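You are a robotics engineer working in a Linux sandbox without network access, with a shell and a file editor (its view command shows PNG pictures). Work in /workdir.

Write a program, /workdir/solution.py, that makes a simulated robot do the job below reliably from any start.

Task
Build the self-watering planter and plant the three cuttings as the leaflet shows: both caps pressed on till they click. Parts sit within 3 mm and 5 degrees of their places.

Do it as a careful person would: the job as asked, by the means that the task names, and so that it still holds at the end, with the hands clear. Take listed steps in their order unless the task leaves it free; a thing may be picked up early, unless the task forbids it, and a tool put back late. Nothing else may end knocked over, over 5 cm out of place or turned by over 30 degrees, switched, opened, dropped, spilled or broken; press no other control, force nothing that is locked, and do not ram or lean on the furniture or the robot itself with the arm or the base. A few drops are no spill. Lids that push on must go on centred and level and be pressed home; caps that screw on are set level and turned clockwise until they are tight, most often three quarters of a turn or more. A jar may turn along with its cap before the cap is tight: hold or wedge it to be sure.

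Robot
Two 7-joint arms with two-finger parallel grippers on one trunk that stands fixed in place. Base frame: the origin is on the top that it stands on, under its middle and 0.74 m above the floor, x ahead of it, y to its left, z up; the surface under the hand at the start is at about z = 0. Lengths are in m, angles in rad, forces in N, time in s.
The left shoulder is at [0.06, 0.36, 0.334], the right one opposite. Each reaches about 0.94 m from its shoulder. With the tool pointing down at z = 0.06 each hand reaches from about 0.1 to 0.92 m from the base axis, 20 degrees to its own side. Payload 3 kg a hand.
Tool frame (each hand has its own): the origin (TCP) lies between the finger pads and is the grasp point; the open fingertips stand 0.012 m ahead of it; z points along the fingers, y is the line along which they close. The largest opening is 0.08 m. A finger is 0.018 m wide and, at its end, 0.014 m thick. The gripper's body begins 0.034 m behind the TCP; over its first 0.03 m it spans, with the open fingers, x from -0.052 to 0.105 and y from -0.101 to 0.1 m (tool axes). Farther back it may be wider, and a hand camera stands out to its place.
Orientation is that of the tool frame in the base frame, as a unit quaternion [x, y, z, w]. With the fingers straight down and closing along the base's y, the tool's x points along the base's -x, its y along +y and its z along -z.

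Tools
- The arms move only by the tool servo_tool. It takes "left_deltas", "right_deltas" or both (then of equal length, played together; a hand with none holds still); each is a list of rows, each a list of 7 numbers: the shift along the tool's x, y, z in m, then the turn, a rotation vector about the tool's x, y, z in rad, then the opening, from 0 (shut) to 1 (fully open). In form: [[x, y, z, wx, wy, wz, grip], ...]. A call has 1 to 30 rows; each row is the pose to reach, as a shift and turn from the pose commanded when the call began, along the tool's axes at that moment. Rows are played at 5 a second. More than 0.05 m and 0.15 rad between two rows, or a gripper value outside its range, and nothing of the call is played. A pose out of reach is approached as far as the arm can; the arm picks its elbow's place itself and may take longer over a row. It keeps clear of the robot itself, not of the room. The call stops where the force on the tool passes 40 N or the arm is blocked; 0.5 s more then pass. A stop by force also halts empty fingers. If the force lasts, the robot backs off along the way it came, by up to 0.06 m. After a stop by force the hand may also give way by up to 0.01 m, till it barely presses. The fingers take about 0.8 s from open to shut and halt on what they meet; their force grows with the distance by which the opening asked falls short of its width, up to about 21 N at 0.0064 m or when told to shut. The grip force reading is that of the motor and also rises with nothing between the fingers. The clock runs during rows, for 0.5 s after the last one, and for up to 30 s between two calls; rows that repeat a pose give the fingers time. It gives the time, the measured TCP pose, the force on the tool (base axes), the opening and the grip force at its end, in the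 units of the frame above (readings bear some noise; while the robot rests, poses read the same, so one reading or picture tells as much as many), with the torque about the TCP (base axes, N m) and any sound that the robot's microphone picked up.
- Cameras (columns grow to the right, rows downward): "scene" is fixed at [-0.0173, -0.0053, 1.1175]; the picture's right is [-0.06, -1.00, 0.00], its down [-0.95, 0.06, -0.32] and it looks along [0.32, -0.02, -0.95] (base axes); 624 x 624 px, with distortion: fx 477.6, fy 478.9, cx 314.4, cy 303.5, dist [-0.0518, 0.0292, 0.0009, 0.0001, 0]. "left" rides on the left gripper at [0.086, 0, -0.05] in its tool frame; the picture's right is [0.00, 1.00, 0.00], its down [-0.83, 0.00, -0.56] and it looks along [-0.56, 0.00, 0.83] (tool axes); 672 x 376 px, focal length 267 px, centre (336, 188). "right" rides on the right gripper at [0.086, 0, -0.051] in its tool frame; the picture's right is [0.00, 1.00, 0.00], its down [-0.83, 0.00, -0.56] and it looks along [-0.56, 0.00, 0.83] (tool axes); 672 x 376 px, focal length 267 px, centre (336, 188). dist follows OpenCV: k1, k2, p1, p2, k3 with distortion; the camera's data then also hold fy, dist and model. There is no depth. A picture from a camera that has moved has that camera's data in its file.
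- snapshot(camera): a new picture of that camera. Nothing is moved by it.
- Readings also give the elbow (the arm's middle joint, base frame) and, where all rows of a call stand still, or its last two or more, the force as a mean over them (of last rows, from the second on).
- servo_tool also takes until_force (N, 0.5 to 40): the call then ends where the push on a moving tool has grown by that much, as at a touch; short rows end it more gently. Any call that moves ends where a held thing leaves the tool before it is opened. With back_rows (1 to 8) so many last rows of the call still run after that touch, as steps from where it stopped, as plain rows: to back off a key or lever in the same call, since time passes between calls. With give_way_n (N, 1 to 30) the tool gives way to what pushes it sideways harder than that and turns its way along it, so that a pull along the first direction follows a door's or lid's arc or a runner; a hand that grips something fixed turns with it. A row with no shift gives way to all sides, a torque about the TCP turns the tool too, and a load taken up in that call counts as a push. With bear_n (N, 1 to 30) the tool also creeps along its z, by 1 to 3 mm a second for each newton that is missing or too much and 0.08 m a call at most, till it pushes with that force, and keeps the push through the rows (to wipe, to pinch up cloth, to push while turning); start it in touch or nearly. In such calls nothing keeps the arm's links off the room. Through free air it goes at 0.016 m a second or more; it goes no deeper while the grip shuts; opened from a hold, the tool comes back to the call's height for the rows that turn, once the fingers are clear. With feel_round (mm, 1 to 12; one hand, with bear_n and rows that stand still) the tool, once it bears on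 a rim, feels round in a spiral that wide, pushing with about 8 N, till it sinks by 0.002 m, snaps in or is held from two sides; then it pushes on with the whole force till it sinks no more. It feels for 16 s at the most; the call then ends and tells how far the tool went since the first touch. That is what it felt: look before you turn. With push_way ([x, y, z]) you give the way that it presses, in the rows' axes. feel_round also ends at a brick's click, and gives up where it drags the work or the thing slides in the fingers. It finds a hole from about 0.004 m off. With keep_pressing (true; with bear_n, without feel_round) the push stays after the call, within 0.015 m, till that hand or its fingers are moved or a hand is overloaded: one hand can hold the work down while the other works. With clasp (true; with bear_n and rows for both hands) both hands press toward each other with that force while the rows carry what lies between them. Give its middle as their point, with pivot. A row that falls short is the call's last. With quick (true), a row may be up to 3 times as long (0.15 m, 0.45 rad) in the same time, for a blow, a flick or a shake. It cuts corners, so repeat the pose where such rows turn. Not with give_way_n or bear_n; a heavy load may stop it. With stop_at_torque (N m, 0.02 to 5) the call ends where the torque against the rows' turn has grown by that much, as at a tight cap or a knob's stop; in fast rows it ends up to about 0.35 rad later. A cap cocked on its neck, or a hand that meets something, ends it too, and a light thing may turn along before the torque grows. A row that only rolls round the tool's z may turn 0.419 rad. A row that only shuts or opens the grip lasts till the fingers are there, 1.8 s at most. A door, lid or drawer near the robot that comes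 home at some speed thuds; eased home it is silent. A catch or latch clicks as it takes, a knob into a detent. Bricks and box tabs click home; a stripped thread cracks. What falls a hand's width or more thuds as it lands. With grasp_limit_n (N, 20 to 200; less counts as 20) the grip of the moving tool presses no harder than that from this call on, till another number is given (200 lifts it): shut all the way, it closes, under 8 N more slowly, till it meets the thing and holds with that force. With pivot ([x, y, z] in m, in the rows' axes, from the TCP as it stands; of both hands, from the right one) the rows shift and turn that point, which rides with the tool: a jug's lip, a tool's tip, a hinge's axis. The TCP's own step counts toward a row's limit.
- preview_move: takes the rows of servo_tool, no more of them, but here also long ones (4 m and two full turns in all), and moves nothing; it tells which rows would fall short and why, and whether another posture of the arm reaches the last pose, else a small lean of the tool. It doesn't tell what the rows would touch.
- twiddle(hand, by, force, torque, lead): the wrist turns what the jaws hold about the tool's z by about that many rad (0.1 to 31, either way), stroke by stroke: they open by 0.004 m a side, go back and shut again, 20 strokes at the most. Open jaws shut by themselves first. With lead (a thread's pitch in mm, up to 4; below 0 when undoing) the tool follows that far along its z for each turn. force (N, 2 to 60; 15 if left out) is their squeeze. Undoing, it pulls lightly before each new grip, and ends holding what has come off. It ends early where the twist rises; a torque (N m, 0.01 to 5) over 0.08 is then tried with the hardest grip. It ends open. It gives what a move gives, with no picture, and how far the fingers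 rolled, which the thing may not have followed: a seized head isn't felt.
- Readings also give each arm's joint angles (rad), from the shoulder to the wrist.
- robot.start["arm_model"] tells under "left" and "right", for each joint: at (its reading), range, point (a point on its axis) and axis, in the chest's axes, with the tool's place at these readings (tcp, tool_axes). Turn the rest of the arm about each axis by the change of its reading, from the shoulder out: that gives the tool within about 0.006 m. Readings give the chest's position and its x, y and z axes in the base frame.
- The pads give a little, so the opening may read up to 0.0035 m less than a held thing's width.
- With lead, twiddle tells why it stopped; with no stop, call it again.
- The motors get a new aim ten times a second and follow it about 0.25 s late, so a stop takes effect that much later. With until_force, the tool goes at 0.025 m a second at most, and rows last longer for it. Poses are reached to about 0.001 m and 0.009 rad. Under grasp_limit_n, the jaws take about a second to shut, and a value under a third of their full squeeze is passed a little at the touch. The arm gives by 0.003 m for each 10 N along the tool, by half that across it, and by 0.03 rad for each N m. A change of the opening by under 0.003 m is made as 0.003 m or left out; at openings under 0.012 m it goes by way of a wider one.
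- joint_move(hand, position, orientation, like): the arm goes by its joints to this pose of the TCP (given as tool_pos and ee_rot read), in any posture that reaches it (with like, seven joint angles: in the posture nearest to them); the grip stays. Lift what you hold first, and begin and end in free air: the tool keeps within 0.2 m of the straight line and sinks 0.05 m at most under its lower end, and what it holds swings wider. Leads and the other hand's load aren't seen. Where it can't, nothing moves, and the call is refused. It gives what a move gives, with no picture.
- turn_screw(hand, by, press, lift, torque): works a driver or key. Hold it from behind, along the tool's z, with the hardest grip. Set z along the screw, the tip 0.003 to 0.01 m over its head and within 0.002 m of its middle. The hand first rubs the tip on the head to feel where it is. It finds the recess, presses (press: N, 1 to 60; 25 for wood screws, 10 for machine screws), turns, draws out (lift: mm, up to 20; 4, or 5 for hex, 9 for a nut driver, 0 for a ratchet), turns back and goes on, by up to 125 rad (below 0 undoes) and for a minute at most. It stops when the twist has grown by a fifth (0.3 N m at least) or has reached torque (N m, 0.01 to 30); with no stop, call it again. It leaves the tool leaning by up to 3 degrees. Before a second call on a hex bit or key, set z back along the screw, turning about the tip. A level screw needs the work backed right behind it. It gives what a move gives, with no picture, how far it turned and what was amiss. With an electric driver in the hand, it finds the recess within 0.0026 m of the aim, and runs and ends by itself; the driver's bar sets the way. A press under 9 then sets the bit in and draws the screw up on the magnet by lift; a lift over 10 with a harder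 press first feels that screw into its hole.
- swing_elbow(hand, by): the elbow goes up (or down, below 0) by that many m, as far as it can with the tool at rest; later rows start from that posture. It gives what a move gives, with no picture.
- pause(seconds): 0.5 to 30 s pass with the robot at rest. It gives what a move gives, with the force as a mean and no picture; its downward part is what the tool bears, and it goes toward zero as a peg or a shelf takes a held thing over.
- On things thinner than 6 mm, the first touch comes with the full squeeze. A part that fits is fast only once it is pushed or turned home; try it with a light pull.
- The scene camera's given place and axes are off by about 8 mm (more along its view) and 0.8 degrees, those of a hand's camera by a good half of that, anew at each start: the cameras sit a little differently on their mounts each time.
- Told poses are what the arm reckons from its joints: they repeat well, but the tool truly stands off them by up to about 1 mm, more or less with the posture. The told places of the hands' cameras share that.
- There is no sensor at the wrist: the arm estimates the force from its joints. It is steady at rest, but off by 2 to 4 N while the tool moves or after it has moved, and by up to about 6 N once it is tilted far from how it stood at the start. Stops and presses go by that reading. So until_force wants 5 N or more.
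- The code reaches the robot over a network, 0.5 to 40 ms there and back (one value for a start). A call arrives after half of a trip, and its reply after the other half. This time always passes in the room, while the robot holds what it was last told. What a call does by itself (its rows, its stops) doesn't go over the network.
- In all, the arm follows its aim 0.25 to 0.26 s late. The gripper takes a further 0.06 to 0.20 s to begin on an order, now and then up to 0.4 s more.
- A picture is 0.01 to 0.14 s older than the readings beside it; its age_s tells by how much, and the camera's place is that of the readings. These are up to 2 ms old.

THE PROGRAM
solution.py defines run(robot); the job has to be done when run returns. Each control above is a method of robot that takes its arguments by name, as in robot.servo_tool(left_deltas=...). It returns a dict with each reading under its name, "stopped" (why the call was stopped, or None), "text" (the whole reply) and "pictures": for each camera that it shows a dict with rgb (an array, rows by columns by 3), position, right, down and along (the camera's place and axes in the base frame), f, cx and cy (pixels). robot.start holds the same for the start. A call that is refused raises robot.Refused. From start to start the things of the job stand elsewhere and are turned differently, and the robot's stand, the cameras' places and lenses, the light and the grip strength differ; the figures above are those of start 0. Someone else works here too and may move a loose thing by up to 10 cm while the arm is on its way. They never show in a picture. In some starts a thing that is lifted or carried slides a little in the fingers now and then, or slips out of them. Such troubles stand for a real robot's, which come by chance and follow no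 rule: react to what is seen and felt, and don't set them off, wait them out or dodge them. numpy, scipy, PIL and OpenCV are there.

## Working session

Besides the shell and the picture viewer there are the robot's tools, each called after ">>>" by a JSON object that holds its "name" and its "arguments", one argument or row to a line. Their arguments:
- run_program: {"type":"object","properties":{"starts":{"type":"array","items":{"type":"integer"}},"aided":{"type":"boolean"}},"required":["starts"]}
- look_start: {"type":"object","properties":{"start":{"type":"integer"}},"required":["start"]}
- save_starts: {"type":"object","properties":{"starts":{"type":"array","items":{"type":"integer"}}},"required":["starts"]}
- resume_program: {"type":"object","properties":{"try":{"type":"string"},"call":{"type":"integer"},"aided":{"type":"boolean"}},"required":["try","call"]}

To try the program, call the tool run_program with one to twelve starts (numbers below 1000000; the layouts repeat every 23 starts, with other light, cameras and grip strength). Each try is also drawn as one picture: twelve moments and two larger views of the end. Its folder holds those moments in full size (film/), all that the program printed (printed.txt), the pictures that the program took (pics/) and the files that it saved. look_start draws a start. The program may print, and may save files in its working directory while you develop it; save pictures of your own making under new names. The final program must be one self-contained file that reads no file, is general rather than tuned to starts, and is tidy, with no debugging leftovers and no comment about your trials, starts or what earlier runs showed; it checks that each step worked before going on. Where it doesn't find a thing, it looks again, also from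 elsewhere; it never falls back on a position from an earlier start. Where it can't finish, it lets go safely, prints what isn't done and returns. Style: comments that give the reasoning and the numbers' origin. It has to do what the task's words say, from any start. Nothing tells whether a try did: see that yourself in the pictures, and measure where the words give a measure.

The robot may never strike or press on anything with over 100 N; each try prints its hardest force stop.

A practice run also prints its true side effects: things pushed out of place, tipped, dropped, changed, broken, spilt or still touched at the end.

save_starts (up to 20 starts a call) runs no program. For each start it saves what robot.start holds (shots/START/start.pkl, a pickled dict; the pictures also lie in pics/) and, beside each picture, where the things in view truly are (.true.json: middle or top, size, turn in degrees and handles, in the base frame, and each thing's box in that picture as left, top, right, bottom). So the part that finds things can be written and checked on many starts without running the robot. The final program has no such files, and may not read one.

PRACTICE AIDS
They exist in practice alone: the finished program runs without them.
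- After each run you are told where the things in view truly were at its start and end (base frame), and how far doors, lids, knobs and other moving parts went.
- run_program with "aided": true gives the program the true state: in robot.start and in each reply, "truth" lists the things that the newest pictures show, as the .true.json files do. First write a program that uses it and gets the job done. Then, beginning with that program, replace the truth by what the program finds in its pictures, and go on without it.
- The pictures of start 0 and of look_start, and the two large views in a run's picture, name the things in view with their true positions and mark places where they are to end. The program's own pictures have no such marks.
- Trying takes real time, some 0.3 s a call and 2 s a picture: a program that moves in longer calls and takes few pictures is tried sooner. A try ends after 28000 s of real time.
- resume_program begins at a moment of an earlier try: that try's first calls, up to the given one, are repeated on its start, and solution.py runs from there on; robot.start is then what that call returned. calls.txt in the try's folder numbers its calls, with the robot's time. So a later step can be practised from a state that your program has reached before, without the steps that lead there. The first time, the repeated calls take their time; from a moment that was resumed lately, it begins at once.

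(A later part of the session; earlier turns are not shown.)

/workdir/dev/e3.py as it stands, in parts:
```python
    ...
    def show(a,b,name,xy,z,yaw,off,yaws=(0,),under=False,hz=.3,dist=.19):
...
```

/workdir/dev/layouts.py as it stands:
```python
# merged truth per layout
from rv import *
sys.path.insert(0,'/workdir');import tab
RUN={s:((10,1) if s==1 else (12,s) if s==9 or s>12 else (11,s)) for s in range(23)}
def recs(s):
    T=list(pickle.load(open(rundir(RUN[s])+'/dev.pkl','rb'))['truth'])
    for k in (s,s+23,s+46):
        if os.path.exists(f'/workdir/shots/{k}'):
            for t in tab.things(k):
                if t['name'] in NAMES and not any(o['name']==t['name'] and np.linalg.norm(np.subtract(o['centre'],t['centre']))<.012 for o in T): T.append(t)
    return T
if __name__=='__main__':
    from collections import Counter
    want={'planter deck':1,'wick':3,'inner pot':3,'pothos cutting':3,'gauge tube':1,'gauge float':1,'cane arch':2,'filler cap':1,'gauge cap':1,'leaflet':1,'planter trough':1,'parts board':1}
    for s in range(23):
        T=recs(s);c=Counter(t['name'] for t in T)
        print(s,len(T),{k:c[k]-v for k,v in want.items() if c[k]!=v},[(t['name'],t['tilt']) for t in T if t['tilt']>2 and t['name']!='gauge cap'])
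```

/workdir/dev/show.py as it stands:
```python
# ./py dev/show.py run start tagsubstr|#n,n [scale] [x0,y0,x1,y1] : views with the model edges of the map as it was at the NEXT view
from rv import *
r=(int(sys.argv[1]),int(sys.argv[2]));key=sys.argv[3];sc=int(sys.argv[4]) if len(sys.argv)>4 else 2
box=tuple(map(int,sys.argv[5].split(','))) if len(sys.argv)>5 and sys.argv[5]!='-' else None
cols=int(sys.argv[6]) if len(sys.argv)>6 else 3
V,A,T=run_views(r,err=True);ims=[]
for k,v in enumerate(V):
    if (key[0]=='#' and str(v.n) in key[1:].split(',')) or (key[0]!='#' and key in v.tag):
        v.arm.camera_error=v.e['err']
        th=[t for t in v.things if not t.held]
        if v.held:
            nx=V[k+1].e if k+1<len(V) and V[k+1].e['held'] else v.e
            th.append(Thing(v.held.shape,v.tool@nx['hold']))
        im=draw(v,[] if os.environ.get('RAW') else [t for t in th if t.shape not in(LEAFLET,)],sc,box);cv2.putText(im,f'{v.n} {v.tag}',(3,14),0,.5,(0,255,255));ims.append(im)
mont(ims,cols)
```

```bash
cd /workdir; grep -v "^  File\|^    \|^Trace" runs/014_start11/log.txt | sed -n '3,400p' | cut -c1-170 | grep -v "^left_\|^right_\|^chest" | sed 's/  */ /g' | head -230
```

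```text
[69s #54] PLAN wick right [ 400. -425. 18.] p12y-56 p12y90 0.36 True
[82s #59] measure wick 0.95 60 [0.3 1. 0. ] err [0.3 1. 0. ] tilt 0.0/0
[83s #61] measure wick 0.88 83 [-0.4 0.4 0. ] err [-0. 1.4 0. ] tilt 0.0/0
[90s #64] width 11.10
[92s #66] hold 0.50 0.91 58 [-0.3 0.1 -0.2] [-0.2 -0.8 -0.1] err [ 0.2 1.1 -0.2] tilt 0.8/0
[104s #72] hold 0.50 0.52 60 [ 0.4 -0.1 0.4] [0.1 1. 0. ] err [0.7 0.1 2.5] tilt 0.5/0
[104s #72] hold 3.00 0.90 61 [ 0.7 -0.1 2.5] [ 0.1 -1.9 0. ] err [0.7 0.2 0.5] tilt 2.9/0
[104s #72] measure trough 1.00 106 [0.3 0.2 0. ] err None
[107s #74] hold 0.50 0.85 60 [-0. 0. -0.1] [0.1 0.2 0. ] err [-0.1 0.1 1.3] tilt 0.2/2
[107s #74] measure trough 0.95 88 [ 0. -0. 0.] err None
[110s #77] fed True [ 0.3 -0.3 11.1] [-1.8 0.6 0. ]
[113s #78] STOP servo_tool stopped in row 3 (right hand): it sank and bears again, or is held from two sides; the commanded pose is now the measured one
[113s #78] felt [-0.2 -0.3 0.7] [-1.6 1.2 1.2]
[113s #79] hold 0.50 0.85 26 [-0.1 0. -0.1] [-0. 0. -0.] err [0.6 0.1 1. ] tilt 0.2/4
[117s #82] measure wick 0.77 52 [ 0. -0.6 0. ] err [0.1 0.4 0.1] tilt 0.0/0
[117s #82] TRUE ([0.287, 0.215, 0.026], [0.008, 0.044], 0, -135.0)
[118s #83] PLAN wick right [431. -25. 18.] p12y151 p12y15 0.47 True
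[125s #86] measure wick 0.90 59 [0.2 1.9 0. ] err [0.2 1.9 0. ] tilt 0.0/0
[127s #88] measure wick 0.89 83 [-0.1 -0.7 0. ] err [0.1 1.2 0. ] tilt 0.0/0
[133s #91] width 11.10
[135s #93] hold 0.50 0.93 58 [-0. 0.1 0.3] [-0.1 -0.5 -0. ] err [0.3 0.6 0.3] tilt 0.5/0
[144s #97] hold 0.50 0.72 58 [0.2 0. 0.4] [-0. 0. -0.] err [-0.8 0.1 0.5] tilt 0.2/0
[144s #97] measure trough 0.85 225 [-0.5 -0.2 0. ] err None
[147s #99] hold 0.50 0.81 59 [0.1 0. 0.4] [ 0. -0.3 0. ] err [-0.5 -0.1 0.7] tilt 0.4/0
[147s #99] measure trough 0.76 131 [ 0.1 -0.1 0. ] err None
[152s #103] fed True [-0.1 -0.5 0.7] [-1. 0.4 0.6]
[152s #104] hold 0.50 0.75 24 [0.1 0. 0.1] [-0. 0.1 -0. ] err [-0.9 0.5 0.3] tilt 0.2/1
[156s #107] measure wick 0.66 53 [0.3 0.1 0. ] err [ 0.1 0.5 -0.1] tilt 0.1/0
[156s #107] TRUE ([0.287, 0.125, 0.026], [0.008, 0.044], 0, -60.0)
[158s #108] PLAN wick right [ 335. -448. 18.] p12y-23 p12y15 0.54 True
[168s #113] measure wick 0.90 60 [0.5 0.5 0. ] err [0.5 0.5 0. ] tilt 0.0/0
[170s #115] measure wick 0.90 83 [-0.3 0.4 0. ] err [0.2 0.9 0. ] tilt 0.0/0
[176s #118] width 11.10
[178s #120] hold 0.50 0.89 57 [-0.2 -0. -0.1] [ 0.3 -0.7 0.1] err [-0.1 0.1 0.4] tilt 0.8/1
[189s #126] hold 0.50 0.91 57 [-0.1 0.1 0.1] [ 0. -0.3 0. ] err [ 0.5 0.6 -0. ] tilt 1.1/1
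[189s #126] measure trough 0.88 212 [0. 0.2 0. ] err None
[192s #128] hold 0.50 0.82 57 [-0. 0.1 0.1] [ 0.2 -0.1 0. ] err [-0.3 0.7 0.4] tilt 0.5/1
[192s #128] measure trough 0.68 189 [ 0. -0.3 0. ] err None
[198s #132] fed True [ 0.1 0.5 -0.2] [-0.7 0. 0.3]
[198s #133] hold 0.50 0.88 24 [0. 0.1 0. ] [-0. -0. -0.] err [-0.2 0.7 -0.3] tilt 0.5/1
[202s #136] measure wick 0.75 52 [-0.3 0.2 0. ] err [-0.2 0.6 0. ] tilt 0.0/0
[202s #136] TRUE ([0.287, 0.035, 0.026], [0.008, 0.044], 0, -90.0)
[203s #137] PLAN deck left [420. 405. 18.] p12y92 p12y0 0.62 True
[217s #143] measure deck 0.97 435 [ 0.5 -0.4 0. ] err [ 0.5 -0.4 0. ] tilt 0.0/0 yaw 1.6/2.0
[218s #145] measure deck 0.89 350 [ 0.1 -0.2 0. ] err [ 0.6 -0.6 0. ] tilt 0.0/0 yaw 1.6/2.0
[225s #148] width 8.00
[227s #150] hold 0.50 0.84 160 [0.1 0.1 0.6] [ 0.1 -0.8 -0.1] err [ 0.9 -0.8 -0.2] tilt 0.8/0 yaw 1.7/2.0
[237s #156] hold 0.50 0.69 161 [ 0.7 0.1 -0.1] [-0. 0.3 -0.4] err [-1.5 -0.4 0.4] tilt 0.6/0 yaw -89.3/-90.0
[237s #156] hold 3.00 0.59 162 [ 1.1 0. -0.1] [-0.1 1. -0.3] err [-2. -0.4 0.4] tilt 0.2/0 yaw -89.3/-90.0
[237s #156] measure trough 0.00 0 [0. 0. 0.] err None
[238s #158] hold 0.50 0.67 162 [ 0.3 0.1 -0.1] [ 0.1 -0.8 0.2] err [-1.4 -0.5 0.8] tilt 1.0/0 yaw -89.9/-90.0
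[238s #158] hold 3.00 0.58 163 [ 0.1 0. -0. ] [0. 0.1 0.1] err [-1.5 -0.5 0.6] tilt 0.0/0 yaw -89.8/-90.0
[238s #158] measure trough 0.00 0 [0. 0. 0.] err None
[242s #162] fed True [-1.2 0.5 3.9] [ 1.5 0. -1.4]
[242s #163] hold 0.50 0.69 161 [ 0.1 0.1 -0.2] [ 0.1 -0.8 0.1] err [-1.9 0.1 0.1] tilt 0.9/0 yaw -90.0/-90.0
[242s #163] hold 3.00 0.64 162 [-0.1 -0. -0.1] [-0. -0. -0.1] err [-1.9 0.1 -0.1] tilt 0.1/0 yaw -89.8/-90.0
[246s #166] measure deck 0.37 311 [0.4 0.4 0. ] err [-0.5 -0.2 -0.9] tilt 0.0/0 yaw -89.8/-90.0
[246s #166] TRUE ([0.296, 0.101, 0.071], [0.053, 0.089], 0, -90.0)
[247s #167] PLAN filler cap left [411. 257. 10.] p-12y-151 p-12y-45 0.48 True
[258s #172] measure filler cap 0.92 84 [ 1. -0.3 0. ] err [ 1. -0.3 0. ] tilt 0.0/0
[259s #174] measure filler cap 0.92 115 [0.4 0.1 0. ] err [ 1.4 -0.2 0. ] tilt 0.0/0
[266s #177] width 30.40
[268s #179] hold 0.50 1.00 92 [ 0.2 0.3 -0. ] [-0. -0.6 0. ] err [ 1.7 0.8 -0.3] tilt 0.5/0
[276s #183] hold 0.50 0.99 92 [-0.1 0.2 -0. ] [-0. 0.2 0. ] err [-0.5 1.7 1. ] tilt 0.4/0
[276s #183] measure deck 0.60 148 [0.5 0.3 0. ] err [-0.4 -0.3 -0.9] tilt 0.0/0 yaw -89.9/-90.0
[277s #185] hold 0.50 1.00 92 [ 0. -0. 0.1] [ 0.1 -0.3 -0. ] err [-0.7 0.6 0.5] tilt 0.7/0
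[277s #185] measure deck 0.00 0 [0. 0. 0.] err [-0.4 -0.3 -0.9] tilt 0.0/0 yaw -89.9/-90.0
[280s #188] fed True [ 1.5 -0.6 12.6] [ 1.1 -0.6 -0.2]
[284s #189] STOP servo_tool stopped in row 3 (left hand): it sank and bears again, or is held from two sides; the commanded pose is now the measured one
[284s #189] felt [ 0. -1. 4.2] [0.4 0. 1.2]
[287s #191] pressed 10 [ 0. -1.3 3.8] [-1.1 1.9 9.8] [-0.0091, -0.36, 0.6529]
left joints allow a turn about the tool's z of: [4.712, -2.793]
[290s #192] pressed 20 [-0.6 -0.8 2.7] [-3. 5.6 20.4] 0.36, 0.6529]
left joints allow a turn about the tool's z of: [4.712, -2.793]
heard: snap
[293s #193] pressed 28 [-0.4 -1. 2.3] [-4.1 7.4 27.3] [-0.0091, -0.36, 0.6529]
left joints allow a turn about the tool's z of: [4.712, -2.793]
[293s #194] hold 0.50 0.95 91 [-0.2 -0.1 -0.2] [ 0.1 -0.2 0. ] err [-0.2 0.6 -0.5] tilt 1.0/1
[297s #197] measure filler cap 0.65 132 [ 1.6 -2.6 0. ] err [ 1.6 -1. -2.7] tilt 0.2/0
[297s #197] TRUE ([0.324, -0.041, 0.077], [0.067, 0.087], 0, 120.0)
[298s #198] PLAN pot right [499. -85. 20.] p12y6 p12y90 0.48 True
[319s #206] measure pot 0.98 173 [0.9 1. 0. ] err [0.9 1. 0. ] tilt 0.0/0
[320s #208] measure pot 0.94 227 [-0.4 -0.3 0. ] err [0.5 0.7 0. ] tilt 0.0/0
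[327s #211] width 53.60
[329s #213] hold 0.50 0.77 174 [-0.1 0.1 -0.1] [-0.2 -0.3 -0. ] err [ 0.6 0.1 -0.2] tilt 0.3/0
[338s #219] hold 0.50 0.90 173 [0. 0. 0.] [0. 0.1 0. ] err [-0.2 1.1 0.1] tilt 0.2/0
[338s #219] measure deck 0.80 122 [ 0.3 -0.6 0. ] err [-0. 1.1 -0.9] tilt 0.0/0 yaw -90.0/-90.0
[340s #221] hold 0.50 0.89 173 [-0. 0. -0.] [-0. 0. 0.] err [-0.3 1.3 0. ] tilt 0.2/0
[340s #221] measure deck 0.75 112 [0.3 0. 0. ] err [ 0.2 1.1 -0.9] tilt 0.0/0 yaw -89.9/-90.0
[346s #225] fed True [0.4 0.9 1.7] [-1. -0.3 0.5]
[346s #226] hold 0.50 0.93 132 [ 0.3 -0. -0.2] [-0. 0.3 -0. ] err [0. 0.4 0.1] tilt 0.2/0
[350s #229] measure pot 0.41 205 [-0.1 -0.6 0. ] err [-1. -1.8 -1.6] tilt 0.3/0
[350s #229] TRUE ([0.289, 0.216, 0.06], [0.04, 0.08], 0, -105.0)
[351s #230] PLAN pot left [175. 42. 20.] p12y-12 p12y-75 0.59 True
[372s #238] measure pot 0.99 171 [ 0.2 -0.3 0. ] err [ 0.2 -0.3 0. ] tilt 0.0/0
[373s #240] measure pot 0.98 229 [-0.4 0. 0. ] err [-0.3 -0.2 0. ] tilt 0.0/0
[379s #243] width 55.10
[382s #245] hold 0.50 0.81 185 [-0.1 0.2 0.2] [ 0.2 -0. 0.1] err [-0.1 -0.1 0.4] tilt 0.1/0
[390s #251] hold 0.50 0.79 184 [-0.1 0.1 0.1] [-0. -0.1 0. ] err [ 0.3 0.2 -0.5] tilt 0.3/0
[390s #251] measure deck 0.75 110 [ 0.2 -0.2 0. ] err [ 0.4 0.9 -0.9] tilt 0.0/0 yaw -90.0/-90.0
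[391s #253] hold 0.50 0.83 184 [-0. 0.1 0. ] [ 0.2 -0.1 0. ] err [0.8 0.1 0. ] tilt 0.4/0
[391s #253] measure deck 0.71 102 [-0. 0.2 0. ] err [ 0.4 1.1 -0.9] tilt 0.0/0 yaw -90.0/-90.0
[398s #257] fed True [ 0.6 -0.5 1.9] [ 0. 0. -1.9]
[398s #258] hold 0.50 0.86 143 [ 0.2 -0. -0.2] [ 0.1 -0.2 0. ] err [ 0.1 -0.1 -0.2] tilt 0.2/0
[402s #261] measure pot 1.00 200 [ 0.8 -1. 0. ] err [ 0.1 -0.9 -1.7] tilt 0.2/0
[402s #261] TRUE ([0.289, 0.125, 0.06], [0.04, 0.08], 0, -106.0)
[403s #262] PLAN pot left [425. 52. 20.] p-0y-153 p0y-75 0.50 True
[409s #265] measure pot 0.97 193 [ 1.1 -0.3 0. ] err [ 1.1 -0.3 0. ] tilt 0.0/0
[411s #267] measure pot 0.92 218 [-0.3 0. 0. ] err [ 0.8 -0.3 0. ] tilt 0.0/0
[417s #270] width 53.60
[419s #272] hold 0.50 0.82 183 [-0.5 0.3 0.1] [-0.2 -0.1 -0. ] err [ 1.2 -0.2 0.1] tilt 0.2/0
[426s #276] hold 0.50 0.90 183 [-0.1 -0. 0.1] [ 0.1 0.1 -0. ] err [ 0.2 -0.1 -0. ] tilt 0.4/0
[426s #276] measure deck 0.67 98 [-0.3 -0.4 0. ] err [ 0.1 0.7 -0.9] tilt 0.0/0 yaw -90.0/-90.0
[427s #278] hold 0.50 0.89 183 [-0.1 -0. 0.1] [0. 0. 0.] err [ 0.2 -0. -0.5] tilt 0.3/0
[427s #278] measure deck 0.67 94 [0. 0. 0.] err [ 0.1 0.8 -0.9] tilt 0.0/0 yaw -89.9/-90.0
[434s #282] fed True [-0. 0.5 1.7] [ 0.1 0.4 -0.3]
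[434s #283] hold 0.50 0.92 110 [ 0. 0. -0.1] [-0.1 0.2 0. ] err [ 0.1 0.2 -0.5] tilt 0.1/0
[438s #286] measure pot 1.00 181 [ 0.6 -0.9 0. ] err [ 0.8 -1. -1.9] tilt 0.2/0
[438s #286] TRUE ([0.288, 0.035, 0.06], [0.04, 0.08], 0, 90.0)
[439s #287] PLAN gauge tube right [ 505. -230. 48.] p-0y147 p-0y30 0.97 True
[458s #293] measure gauge tube 0.95 133 [0.7 1.2 0. ] err [0.7 1.2 0. ] tilt 0.0/0
[459s #295] measure gauge tube 0.73 179 [-0. -0.4 0. ] err [0.7 0.8 0. ] tilt 0.0/0
[465s #298] width 26.40
[468s #300] hold 0.50 0.79 176 [0. 0.3 0.2] [ 1.5 -0.7 -0. ] err [ 0.2 1.2 -0.1] tilt 1.6/2
[480s #306] hold 0.50 0.87 170 [-0. 0.2 0.1] [ 0.3 0.2 -0. ] err [ 0.6 1. -0.2] tilt 1.7/2
[480s #306] measure deck 0.61 210 [-0.6 0.3 0. ] err [-0.5 1.1 -0.9] tilt 0.0/0 yaw -89.9/-90.0
[481s #308] hold 0.50 0.86 170 [-0.1 0. 0. ] [ 0. 0.2 -0. ] err [ 0.3 1. -0.2] tilt 0.4/1
[481s #308] measure deck 0.57 189 [-0.2 -0.1 0. ] err [-0.6 1. -0.9] tilt 0.0/0 yaw -90.0/-90.0
[493s #313] fed True [0.6 0.1 2.7] [-0.1 0.2 -0.2]
[493s #314] hold 0.50 0.70 88 [-0.1 -0. 0.1] [0.1 0.1 0. ] err [ 0.3 0.6 -0.8] tilt 0.1/1
[497s #317] measure gauge tube 0.79 96 [1.4 0.7 0. ] err [ 1.9 1.6 -3.6] tilt 0.1/0
[497s #317] TRUE ([0.267, -0.041, 0.056], [0.008, 0.103], 0, 105.0)
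[498s #318] PLAN gauge float left [ 235. -290. 58.] p24y-0 p24y165 1.23 True
[522s #326] measure gauge float 0.93 30 [-0.4 -0.1 0. ] err [-0.4 -0.1 0. ] tilt 0.0/0
[523s #328] measure gauge float 0.97 66 [0.1 0.1 0. ] err [-0.4 -0. 0. ] tilt 0.0/0
[529s #331] width 10.90
[532s #333] hold 0.50 0.97 91 [0.1 0.1 0.1] [-0.3 0.1 -0.1] err [-0.8 0.2 0.4] tilt 0.4/0
[544s #338] hold 0.50 0.97 90 [0.1 0.1 0.2] [ 0.1 -0.1 0.1] err [ 1.5 -0.5 -0.2] tilt 1.1/1
[544s #338] measure gauge tube 0.61 49 [-0.9 -1.1 0. ] err [ 1. 0.5 -3.6] tilt 0.1/0
[545s #340] hold 0.50 0.94 90 [0. 0.1 0.1] [ 0.1 -0. 0.1] err [ 0.7 -0.4 0.3] tilt 0.5/0
[545s #340] measure gauge tube 0.63 51 [-1. -0.4 0. ] err [ 0. 0.1 -3.6] tilt 0.1/0
[561s #345] fed True [ 1. -0.8 3.9] [ 0.2 -0.1 -0.9]
[561s #346] hold 0.50 1.00 13 [-0.1 -0. -0.2] [ 0. -0.1 0. ] err [ 0.5 -0.8 -0.6] tilt 0.5/0
[561s #346] hold 3.00 1.00 13 [ 0. -0.1 -0.3] [ 0. -0.5 0. ] err [ 0.3 -0.7 -0.5] tilt 0.3/0
[566s #349] measure gauge float 0.75 16 [-0.3 0.4 0. ] err [-1.3 0.4 -4.6] tilt 0.0/0
[566s #349] TRUE ([0.268, -0.041, 0.065], [0.012, 0.117], 0, 75.0)
[567s #350] PLAN gauge cap left [324. 558. 15.] p48y155 p-42y-180 1.85 True
[585s #356] measure gauge cap 0.96 93 [1.2 0.1 0. ] err [1.2 0. 0. ] tilt 90.0/90
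[587s #358] measure gauge cap 0.79 130 [0.3 0. 0. ] err [1.5 0.1 0. ] tilt 90.0/90
[593s #361] width 29.20
[595s #363] hold 0.50 0.61 90 [0.1 0.1 0.2] [-0. -0.2 -0. ] err [ 1.9 -0.2 0.2] tilt 89.8/90
[595s #363] hold 3.00 0.87 75 [ 1.2 0.3 -1.3] [-0.2 -1.3 0.1] err [ 1.5 -0.2 2. ] tilt 88.7/90
[615s #370] hold 0.50 0.82 74 [ 0.1 -0. -0.1] [ 0.2 -0.2 -0.2] err [ 2. -0.7 -0.1] tilt 1.7/0
[615s #370] measure gauge tube 0.44 95 [-0.4 -0.5 0. ] err [-0.3 -0.4 -3.6] tilt 0.1/0
[617s #372] hold 0.50 0.92 74 [ 0. 0. -0.] [-0.1 -0.2 0.1] err [ 1.6 -0.3 -0. ] tilt 0.4/1
[617s #372] measure gauge tube 0.53 93 [-0.2 -0.3 0. ] err [-0.1 -0.2 -3.6] tilt 0.1/0
[621s #376] fed True [ 0.2 -0.6 5.5] [1. 2. 0.9]
[624s #378] pressed 10 [ 1.4 -0.6 4.9] [ 0.3 2.3 10.6] [-0.009, -0.3608, 0.653]
left joints allow a turn about the tool's z of: [1.047, -4.887]
[627s #379] pressed 20 [ 2.9 -2.1 4.2] [ 0.5 1.8 20.6] [-0.009, -0.3608, 0.653]
left joints allow a turn about the tool's z of: [1.047, -4.887]
[630s #380] pressed 28 [ 2.9 -1.8 3.4] [-0.4 3.8 29.7] .3608, 0.653]
left joints allow a turn about the tool's z of: [1.047, -4.887]
heard: snap
[630s #381] hold 0.50 0.86 74 [ 0.1 0.1 -0.2] [ 0.1 -0.3 -0.1] err [ 2.1 -0.8 -0.8] tilt 0.3/0
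[634s #384] measure gauge cap 0.66 160 [ 0.8 -0.3 0. ] err [-0.1 -0.6 -4. ] tilt 0.3/0
[634s #384] TRUE ([0.268, -0.041, 0.114], [0.095, 0.133], 0, 0.0)
[636s #385] PLAN cane arch right [ 415. -308. 92.] p-0y90 p-0y90 0.33 True
[651s #393] measure cane arch 0.88 216 [0.4 1.1 0. ] err [0.4 1.1 0. ] tilt 0.0/0 yaw -89.7/-90.0
[653s #395] measure cane arch 0.90 258 [-0. 0.6 0. ] err [0.4 1.7 0. ] tilt 0.0/0 yaw -89.7/-90.0
[659s #398] width 7.00
[661s #400] hold 0.50 0.96 253 [0.1 0.2 0.1] [-0.2 0.1 -0.1] err [ 0.4 1.3 -0.9] tilt 0.3/0 yaw -89.7/-90.0
[672s #406] hold 0.50 0.96 250 [0. 0.1 0.1] [ 0. 0.4 -0.1] err [ 0.3 1.1 -0.7] tilt 0.6/0 yaw -89.7/-90.0
[672s #406] measure deck 1.00 84 [0.1 1. 0. ] err [-0.5 2. -0.9] tilt 0.0/0 yaw -90.0/-90.0
[674s #408] hold 0.50 0.97 250 [0. 0. 0.1] [ 0. -0.3 0. ] err [-0.1 0.8 -0.7] tilt 0.2/1 yaw -90.2/-90.0
[674s #408] measure deck 1.00 85 [ 0.4 -0.4 0. ] err [-0.1 1.6 -0.9] tilt 0.0/0 yaw -90.0/-90.0
[680s #412] fed True [0.4 0.1 0.2] [-0.7 1.2 1.3]
[680s #413] hold 0.50 0.95 236 [ 0.1 -0. -0. ] [-0.1 -0.1 -0.1] err [ 0.4 1.6 -1.2] tilt 0.4/0 yaw -90.1/-90.0
[684s #416] measure cane arch 0.93 270 [0.5 0.4 0. ] err [ 0.3 2. -0.4] tilt 0.1/0 yaw -90.0/-90.0
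[684s #416] TRUE ([0.342, 0.204, 0.152], [0.065, 0.24], 0, -90.0)
[685s #417] PLAN cane arch right [ 415. -183. 92.] p-0y90 p-0y90 0.33 True
[693s #422] measure cane arch 0.89 221 [0.4 1.2 0. ] err [0.4 1.2 0. ] tilt 0.0/0 yaw -89.5/-90.0
[694s #424] measure cane arch 0.90 258 [-0.2 0.8 0. ] err [0.2 2. 0. ] tilt 0.0/0 yaw -89.5/-90.0
[701s #427] width 7.00
[703s #429] hold 0.50 0.92 261 [0.2 0.4 0.2] [0.2 0.3 0.2] err [ 0.5 2. -0.7] tilt 0.4/0 yaw -89.7/-90.0
[711s #435] hold 0.50 0.92 255 [ 0. -0.1 -0. ] [-0.3 0.4 -0.3] err [ 0. 1.1 -0.8] tilt 1.1/0 yaw -89.4/-90.0
[711s #435] measure deck 0.99 112 [-0.3 0.3 0. ] err [-0.4 1.9 -0.9] tilt 0.0/0 yaw -89.9/-90.0
[712s #437] hold 0.50 0.92 255 [ 0. 0. -0.] [-0. 0.4 -0.1] err [ 0.2 0.5 -1.1] tilt 0.5/1 yaw -89.8/-90.0
[712s #437] measure deck 0.99 105 [-0.1 0.3 0. ] err [-0.5 2.2 -0.9] tilt 0.0/0 yaw -89.8/-90.0
[716s #440] fed True [ 0.1 0.2 20.3] [-0.1 0.2 0.2]
[734s #441] felt [-0.5 0. -0.9] [-0.1 -2.1 8.3]
[734s #442] hold 0.50 0.95 236 [-0.2 -0.1 -0.4] [-0.1 -0.1 0.2] err [-0.3 2.3 -1.9] tilt 0.2/0 yaw -89.7/-90.0
[738s #445] measure cane arch 0.95 275 [-0.8 -1.1 0. ] err [-0.3 0.6 -0. ] tilt 0.2/0 yaw -89.6/-90.0
[738s #445] TRUE ([0.341, 0.065, 0.152], [0.065, 0.24], 0, -90.0)
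[739s #446] PLAN cutting right [ 584. -313. 60.] p-12y-169 p-12y0 0.82 True
[753s #449] measure cutting 0.96 98 [-0.5 -0.5 0. ] err [-0.5 -0.5 0. ] tilt 0.0/0 yaw 101.1/101.0
[754s #451] measure cutting 0.92 143 [-0.1 -0.1 0. ] err [-0.7 -0.6 0. ] tilt 0.0/0 yaw 101.1/101.0
[760s #454] width 11.10
[763s #456] hold 0.50 0.93 162 [ 0. 0.1 -0.1] [-0.3 -0.2 0.1] err [-0.9 -0.5 -0.1] tilt 0.5/0 yaw 101.1/101.0
[778s #461] hold 0.50 0.90 163 [ 0.1 0. -0. ] [ 0.2 0.1 -0. ] err [ 0.4 1.8 -0. ] tilt 0.3/1 yaw -89.6/-89.0
[778s #461] measure deck 0.64 145 [ 0.1 -1.1 0. ] err [-0.5 1. -0.9] tilt 0.0/0 yaw -89.8/-90.0
[779s #463] hold 0.50 0.88 163 [ 0.1 0. -0. ] [ 0. 0. -0.] err [0.8 2.6 0.5] tilt 0.4/1 yaw -89.6/-89.0
[779s #463] measure deck 0.61 145 [0. 0.6 0. ] err [-0.4 1.6 -0.9] tilt 0.0/0 yaw -89.8/-90.0
[787s #467] fed True [-1.8 0.3 2.1] [0.9 1.1 0.2]
[787s #468] hold 0.50 0.79 97 [ 0. -0.2 -0.1] [-0.1 -0. 0. ] err [0.5 1.8 0.4] tilt 0.3/1 yaw -89.6/-89.0
[791s #471] measure cutting 0.97 70 [ 0.1 -0.4 0. ] err [ 3.3 2.1 -1.8] tilt 0.2/0 yaw -89.8/-89.0
[791s #471] TRUE ([0.284, 0.213, 0.104], [0.044, 0.164], 0, -89.0)
[792s #472] PLAN cutting left [ 322. -330. 65.] p-12y-80 p-12y-180 0.77 True
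[815s #480] measure cutting 0.92 65 [-1.7 0.7 0. ] err [-1.7 0.7 0. ] tilt 0.0/0 yaw 10.0/10.0
[816s #482] measure cutting 0.94 112 [-0.4 -0.1 0. ] err [-2.1 0.6 0. ] tilt 0.0/0 yaw 10.0/10.0
[823s #485] width 11.60
[824s #486] STOP servo_tool stopped in row 5 (left hand): the held thing left the tool; the commanded pose is now the measured one
[824s #486] Traceback (most recent call last):
<run_path>.Trouble: the left hand was stopped: stopped in row 5 (left hand): the held thing left the tool; the commanded pose is now the measured one
```

View /workdir/runs/014_start11/film.png

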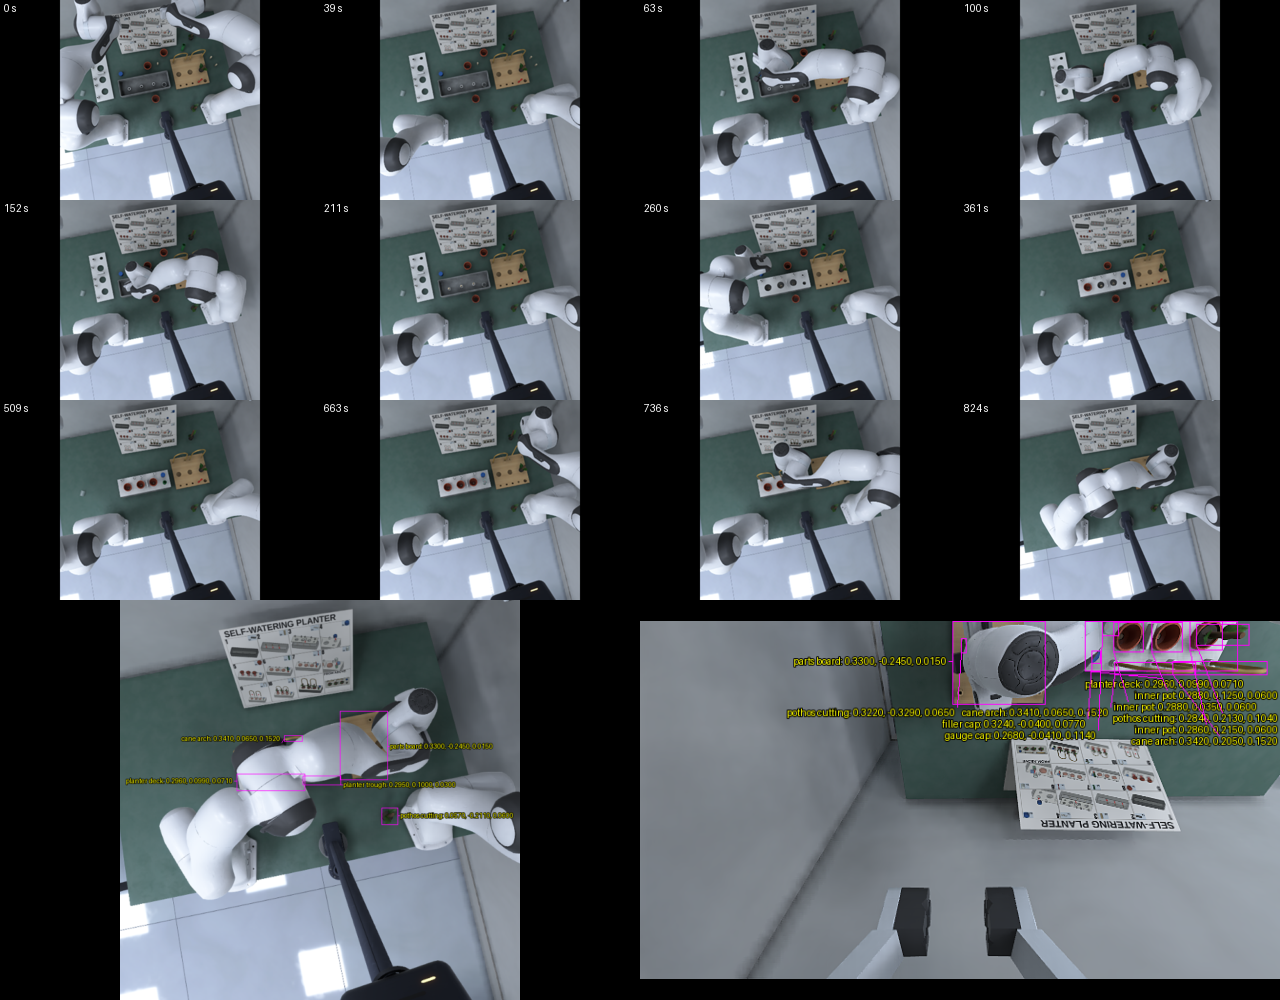

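```bash
cd /workdir
cat /tmp/off1.txt | cut -c1-420; grep -n "heard" runs/014_start11/calls.txt | head -3; sed -n '190,194p' runs/014_start11/calls.txt | cut -c1-300
```

```text
11 64s wic:r12/12=0.3 wic:r12/12=0.5 wic:r12/12=0.5 dec:l12/12=0.6 cap:l-12/-12=0.5 pot:r12/12=0.5 pot:l12/12=0.6 pot:r12/12=0.5 tub:r0/0=1.0 flo:l24/24=1.2 cap:l48/-42=1.9 arc:r0/0=0.3 arc:r0/0=0.3 cut:r-12/-12=0.9 cut:l-12/-12=0.7 !R2 cut*:r48/48=1.7 cut:r-12/-12=0.7
13 85s wic:r12/12=0.4 wic:l12/12=0.4 
  !!NO wick [ 118. -246.   18.] 21s
 dec:l36/36=1.2 cap:l12/12=0.4 pot:r12/12=0.5 pot:l12/12=0.5 pot:l0/0=0.5 tub:r24/24=1.2 flo:l24/24=1.2 cap:r-24/66=2.8 arc:r0/0=0.3 arc:r0/0=0.3 cut:r-12/-12=0.7 cut:l-12/-12=0.7 !R2 cut:l-24/-24=0.9
16 71s wic:r12/12=0.4 wic:r-12/-12=0.5 wic:r0/0=1.0 dec:l12/12=0.7 cap:l48/48=1.5 pot:r12/12=0.5 pot:l12/12=0.5 pot:l0/0=0.5 tub:r48/48=1.7 flo:l24/24=1.3 
  !!NO gauge cap [152. 239.  15.] 15s
 arc:r0/0=0.3 arc:r0/0=0.3 cut:r-12/-12=0.7 cut:r0/0=0.5 cut:r36/36=0.8
19 105s wic:r0/0=0.3 wic:r0/0=0.3 wic*:r48/48=1.1 wic:r0/0=0.4 dec:l12/12=0.7 cap:r24/24=0.9 pot:r12/12=0.5 pot:l12/12=0.6 pot:r0/0=0.5 tub:r48/48=2.1 flo:l24/24=1.3 
  !!NO gauge cap [265. 420.  15.] 19s
 arc:r0/0=0.3 arc:r0/0=0.3 cut:r-12/-12=0.7 cut:r-12/-12=0.5 cut*:l-36/-36=1.1 cut:r-12/-12=0.8
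20 102s wic:r-12/-12=0.5 wic:r12/12=0.6 wic:r12/12=0.6 dec:l24/24=0.7 cap:l12/12=0.4 pot:r12/12=0.6 pot:r-12/-12=1.0 pot:r24/24=1.1 !R1 !R2 tub:l36/36=1.5 flo:l12/12=1.0 
  !!NO gauge cap [210. 590.  15.] 16s
 arc:r0/0=0.3 arc:r0/0=0.4 cut:r-24/-24=1.2 !R2 cut:r0/0=0.5 cut:r36/36=0.8
21 76s wic:r-12/-12=0.5 wic:r24/24=0.7 wic:l0/0=1.8 dec:l-12/-12=0.6 cap:r-24/-24=1.0 pot:r0/0=0.5 pot:l12/12=0.6 pot:l0/0=0.6 tub:r48/48=1.9 flo:r36/36=1.2 
  !!NO gauge cap [280. 391.  15.] 22s
 arc:r0/0=0.3 arc:r0/0=0.3 cut:r-24/-24=0.8 cut:r36/36=0.8 cut:l-12/-12=1.2
10 127s wic:r12/12=0.6 wic:r24/24=0.9 wic:l12/12=0.7 dec*:l-24/-24=0.8 dec:l12/12=1.3 cap:l12/12=0.4 pot:r12/12=0.6 pot:l24/24=0.9 
  !!NO pot [181. 271.  20.] 26s
 tub:l0/0=0.9 flo:l12/12=1.0 cap:l-12/78=2.3 arc:r0/0=0.3 arc:r0/0=0.3 cut:r-24/-24=1.1 !R2 cut:r0/0=0.7 cut:r-12/-12=1.6
8 97s wic:r0/0=0.6 wic:r-36/-36=2.1 
  !!NO wick [ 178. -315.   18.] 24s
 dec:l12/12=0.6 cap:r36/36=1.8 !R1 !R2 pot:r12/12=0.4 pot:l12/12=0.6 pot:r12/12=0.5 tub:l-24/-24=1.3 flo:l24/24=1.4 cap:l36/-54=1.7 arc:r0/0=0.3 arc:r0/0=0.3 cut:r-12/-12=0.7 cut:l0/0=0.6 cut*:r24/24=0.4 cut:r-12/-12=0.8
7 133s wic:r0/0=0.3 
  !!NO wick [ 145. -268.   18.] 47s
 
  !!NO wick [103. -94.  18.] 23s
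 dec:l12/12=0.6 cap:r12/12=0.5 pot:r12/12=0.5 pot:l12/12=0.6 pot:l0/0=0.5 tub:r0/0=1.0 flo:l24/24=1.3 cap:l48/-42=1.8 arc:r0/0=0.3 arc:r0/0=0.3 cut:r-24/-24=1.3 cut:r48/48=1.2 cut:l48/48=1.7
6 87s wic:r0/0=0.4 wic:l-24/-24=1.5 wic:l-24/-24=2.7 dec:l-24/-24=1.0 cap:l36/36=0.9 pot:r12/12=0.5 pot:l12/12=0.5 pot:r12/12=1.4 tub:l-36/-36=2.6 flo:l-24/-24=1.2 cap:l-12/78=3.7 arc:r0/0=0.3 arc:r0/0=0.3 cut:r-24/-24=0.7 cut:r24/24=0.6 cut:l-12/-12=1.1
5 71s wic:r0/0=0.3 wic:r0/0=0.4 wic:l-24/-24=1.3 dec:l-12/-12=0.6 cap:l0/0=0.4 pot:r12/12=0.5 pot:l24/24=0.7 pot:r12/12=0.6 !R1 tub:l24/24=1.3 flo:l24/24=1.2 
  !!NO gauge cap [435. 175.  15.] 13s
 arc:r0/0=0.3 arc:r0/0=0.3 cut:r-24/-24=0.6 cut:r-12/-12=0.5 cut:l-12/-12=0.8
4 93s wic:r0/0=0.3 wic:r12/12=0.4 wic:l-24/-24=1.7 dec:l24/24=1.2 
  !!NO filler cap [ 96. 238.  10.] 22s
 pot:r12/12=0.5 pot:l12/12=0.5 pot:l0/0=0.5 tub:l24/24=1.2 flo:l24/24=1.2 cap:l36/-54=1.7 arc:r0/0=0.3 arc:r0/0=0.3 cut:r-12/-12=1.1 cut:r0/0=0.5 cut:r-12/-12=1.3 !R2
3 81s wic:r0/0=0.3 wic:r12/12=0.4 
  !!NO wick [ 157. -269.   18.] 24s
 dec:l-12/-12=0.7 cap:r24/24=0.8 pot:l12/12=0.4 pot:l12/12=0.6 pot:l12/12=0.7 tub:l12/12=1.0 flo:r36/36=1.2 cap:l48/-42=1.8 arc:r0/0=0.3 arc:r0/0=0.3 cut:r-12/-12=0.7 cut:r0/0=0.5 cut:r36/36=2.6
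2 80s wic:r12/12=0.5 wic:r12/12=0.7 wic:l-36/-36=2.3 !R1 !R2 dec:l-24/-24=0.7 cap:l0/0=0.4 pot:r12/12=0.6 pot:r-12/-12=0.8 pot:l12/12=0.4 tub:r-24/-24=1.2 flo:l12/12=1.0 cap:l36/-54=1.7 arc:r0/0=0.3 arc:r0/0=0.4 cut:r-24/-24=1.1 !R2 cut:r0/0=0.5 cut:r-24/-24=0.5
1 153s wic:r12/12=0.4 wic:l-24/-24=1.4 wic*:r-36/-36=3.0 wic:r0/0=0.4 dec:l24/24=0.8 
  !!NO filler cap [179. 372.  10.] 24s
 pot:r12/12=0.6 pot:r-12/-12=0.8 pot:l12/12=0.4 tub:r0/0=1.0 flo:l12/12=1.0 cap:l36/-54=1.7 arc:r0/0=0.3 arc:r0/0=0.4 cut:r-24/-24=2.0 !R2 cut:r0/0=1.6 cut:r60/60=2.4 !R1 !R2
0 97s wic:r12/12=0.4 
  !!NO wick [ 535. -271.   18.] 23s
 
  !!NO wick [ 504. -218.   18.] 9s
 dec:l12/12=0.6 cap:r12/12=0.7 pot:r12/12=0.5 pot:l12/12=0.5 pot:l0/0=0.4 tub:r12/12=1.1 flo:l24/24=1.2 cap:l36/-54=1.7 arc:r0/0=0.3 arc:r0/0=0.3 cut:r-24/-24=0.7 cut:r36/36=1.5 cut:r60/60=1.7
9 114s wic:r-12/-12=0.4 wic:l24/24=1.2 
  !!NO wick [ 101. -242.   18.] 23s
 dec:l24/24=0.7 cap:r-24/-24=1.8 pot:r-12/-12=0.4 pot:l12/12=0.6 pot:l0/0=0.5 tub:r48/48=2.4 flo:r48/48=1.7 
  !!NO gauge cap [282. 336.  15.] 24s
 arc:r12/12=0.4 arc:l-12/-12=0.6 cut:r-12/-12=0.7 cut:r-12/-12=0.6 cut*:r36/36=0.8 cut:l-12/-12=0.6
190 283.9 s snapshot
191 286.8 s servo_tool
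192 289.7 s servo_tool
193 292.6 s servo_tool
194 292.6 s snapshot
```

```bash
cd /workdir; export OMP_NUM_THREADS=1 OPENBLAS_NUM_THREADS=1; ./py dev/why.py 13,118,-246 8,178,-315 7,145,-268 7,103,-94 3,157,-269 9,101,-242 4,96,238 1,179,372 10,181,271 16,152,239 0,535,-271 0,504,-218 | cut -c1-260; tail -n +31 /tmp/off1.txt | cut -c1-300
```

```text
13,118,-246 wick [('cutting', 87, -149), ('gauge float', 235, -290), ('parts board', 330, -244)]
   -2.4 left -36 -101 1 body [('links', 2), ('stalk', 3)]
   -4.0 left -24 -146 0.5 body [('gate_self', -1), ('self', 3)]
   -4.0 left -24 -131 0.5 body [('gate_self', -2), ('tipA', 5)]
   -4.0 left -36 -161 0.5 body [('body', -4), ('self', -1)]
8,178,-315 wick [('parts board', 330, -345), ('gauge float', 235, -390)]
   0.6 left -24 168 1 self [('cam', 3), ('stalk', 4)]
   -0.8 left 48 48 0.5 body [('self', 0), ('back', 2)]
   -0.8 right 48 48 1 body [('self', 0), ('back', 2)]
   -2.8 right 48 63 -1 self [('handle', -1), ('back', 2)]
7,145,-268 wick [('parts board', 324, -237), ('cutting', 96, -147), ('gauge float', 227, -279)]
   -0.1 left -24 -149 0.5 body [('self', 3), ('gate_self', 3)]
   -0.3 left -24 -164 1 links [('self', 0), ('tipA', 5)]
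   -3.8 right 48 76 -1 body [('self', -3), ('tipA', 5)]
   -3.8 left 48 76 0 body [('self', -1), ('tipA', 5)]
7,103,-94 wick [('cutting', 96, -147)]
   1.2 right -12 -85 0 back [('self', 2), ('gate_self', 2)]
   -1.9 left -12 110 1 body [('tipA', 5), ('tipB', 5)]
   -4.0 left 12 -85 1 back [('gate_self', -2), ('self', 0)]
   -4.0 left 12 -25 1 body [('rootB', -1), ('tipB', 5)]
3,157,-269 wick [('parts board', 330, -445), ('trough', 295, -100), ('pot', 113, -129)]
   -3.8 left -36 -164 0 cam [('stalk', -1), ('body', 4)]
   -4.0 left -24 -179 0.5 cam [('self', -1), ('gate_self', 1)]
   -4.0 left -24 -164 0.5 cam [('tipB', 5), ('tipA', 5)]
   -4.0 left -24 -149 0.5 cam [('tipB', 5), ('tipA', 5)]
9,101,-242 wick [('trough', 245, -100)]
   -4.0 left -36 -138 1 body [('stalk', -4), ('body', -4)]
   -4.0 left -36 -123 1 body [('body', -4), ('tipB', 5)]
   -4.0 left -36 -108 1 body [('self', 5), ('tipA', 5)]
   -4.0 left -36 -93 1 body [('self', 1), ('tipA', 5)]
4,96,238 filler cap [('trough', 295, 100)]
   -3.9 right -24 120 0.5 gate_self [('self', 1), ('links', 4)]
   -4.0 left 48 -60 0 handle [('links', 0), ('self', 2)]
   -4.0 left 48 -45 0 handle [('self', -2), ('body', 0)]
   -4.0 right 48 -60 0 handle [('links', 0), ('self', 2)]
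1,179,372 filler cap [('trough', 295, 200), ('wick', 158, 268)]
   -4.0 left 48 11 0 self [('back', -4), ('handle', -4)]
   -4.3 right -24 -169 1 self [('cam', -4), ('body', -4)]
   -5.2 left 48 -4 -0.5 self [('back', -4), ('body', -4)]
   -5.2 right 48 -4 0.5 self [('back', -4), ('body', -4)]
10,181,271 pot [('deck', 296, 505), ('trough', 295, 200)]
   5.0 right -24 156 1 tipA [('tipB', 5), ('body', 6)]
   5.0 right -24 171 1 tipA [('tipB', 5), ('body', 7)]
   5.0 right 24 6 1 tipA [('tipB', 5), ('self', 5)]
   2.3 right -12 156 1 gate_self [('tipA', 5), ('tipB', 5)]
16,152,239 gauge cap [('trough', 295, 100)]
   -4.0 left 36 -58 0 body [('j4', -2), ('self', -2)]
   -4.0 left 48 -58 0 body [('handle', -4), ('tipA', 2)]
   -4.0 right -24 122 0.5 body [('cam', -3), ('tipB', 2)]
   -4.0 right 36 -58 0 body [('self', -2), ('tipB', 2)]
0,535,-271 wick [('wick', 504, -218), ('cutting', 581, -320), ('gauge tube', 500, -167), ('cane arch', 415, -308), ('parts board', 330, -245)]
   -0.2 left 0 108 0.5 body [('cam', 5), ('tipB', 5)]
   -0.2 right 0 108 0.5 body [('cam', 5), ('tipB', 5)]
   -1.7 right 0 168 1 body [('links', 1), ('tipA', 5)]
   -1.7 left 0 168 -1 body [('links', 5), ('tipA', 5)]
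0,504,-218 wick [('wick', 535, -271), ('cutting', 581, -320), ('gauge tube', 500, -167), ('cane arch', 415, -183), ('cane arch', 415, -308), ('leaflet', 650, -8), ('parts board', 330, -245)]
   -0.2 right -24 163 1 body [('rootB', 4), ('tipA', 5)]
   -3.9 right 12 -32 0 body [('tipA', 5), ('tipB', 5)]
   -3.9 left -12 148 -1 body [('cam', 2), ('tipB', 5)]
   -3.9 left 12 -32 1 body [('tipA', 5), ('tipB', 5)]
 arc:r0/0=0.3 arc:r0/0=0.3 cut:r-24/-24=0.6 cut:r-12/-12=0.5 cut:l-12/-12=0.8
4 93s wic:r0/0=0.3 wic:r12/12=0.4 wic:l-24/-24=1.7 dec:l24/24=1.2 
  !!NO filler cap [ 96. 238.  10.] 22s
 pot:r12/12=0.5 pot:l12/12=0.5 pot:l0/0=0.5 tub:l24/24=1.2 flo:l24/24=1.2 cap:l36/-54=1.7 arc:r0/0=0.3 arc:r0/0=0.3 cut:r-12/-12=1.1 cut:r0/0=0.5 cut:r-12/-12=1.3 !R2
3 81s wic:r0/0=0.3 wic:r12/12=0.4 
  !!NO wick [ 157. -269.   18.] 24s
 dec:l-12/-12=0.7 cap:r24/24=0.8 pot:l12/12=0.4 pot:l12/12=0.6 pot:l12/12=0.7 tub:l12/12=1.0 flo:r36/36=1.2 cap:l48/-42=1.8 arc:r0/0=0.3 arc:r0/0=0.3 cut:r-12/-12=0.7 cut:r0/0=0.5 cut:r36/36=2.6
2 80s wic:r12/12=0.5 wic:r12/12=0.7 wic:l-36/-36=2.3 !R1 !R2 dec:l-24/-24=0.7 cap:l0/0=0.4 pot:r12/12=0.6 pot:r-12/-12=0.8 pot:l12/12=0.4 tub:r-24/-24=1.2 flo:l12/12=1.0 cap:l36/-54=1.7 arc:r0/0=0.3 arc:r0/0=0.4 cut:r-24/-24=1.1 !R2 cut:r0/0=0.5 cut:r-24/-24=0.5
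1 153s wic:r12/12=0.4 wic:l-24/-24=1.4 wic*:r-36/-36=3.0 wic:r0/0=0.4 dec:l24/24=0.8 
  !!NO filler cap [179. 372.  10.] 24s
 pot:r12/12=0.6 pot:r-12/-12=0.8 pot:l12/12=0.4 tub:r0/0=1.0 flo:l12/12=1.0 cap:l36/-54=1.7 arc:r0/0=0.3 arc:r0/0=0.4 cut:r-24/-24=2.0 !R2 cut:r0/0=1.6 cut:r60/60=2.4 !R1 !R2
0 97s wic:r12/12=0.4 
  !!NO wick [ 535. -271.   18.] 23s
 
  !!NO wick [ 504. -218.   18.] 9s
 dec:l12/12=0.6 cap:r12/12=0.7 pot:r12/12=0.5 pot:l12/12=0.5 pot:l0/0=0.4 tub:r12/12=1.1 flo:l24/24=1.2 cap:l36/-54=1.7 arc:r0/0=0.3 arc:r0/0=0.3 cut:r-24/-24=0.7 cut:r36/36=1.5 cut:r60/60=1.7
9 114s wic:r-12/-12=0.4 wic:l24/24=1.2 
  !!NO wick [ 101. -242.   18.] 23s
 dec:l24/24=0.7 cap:r-24/-24=1.8 pot:r-12/-12=0.4 pot:l12/12=0.6 pot:l0/0=0.5 tub:r48/48=2.4 flo:r48/48=1.7 
  !!NO gauge cap [282. 336.  15.] 24s
 arc:r12/12=0.4 arc:l-12/-12=0.6 cut:r-12/-12=0.7 cut:r-12/-12=0.6 cut*:r36/36=0.8 cut:l-12/-12=0.6
```

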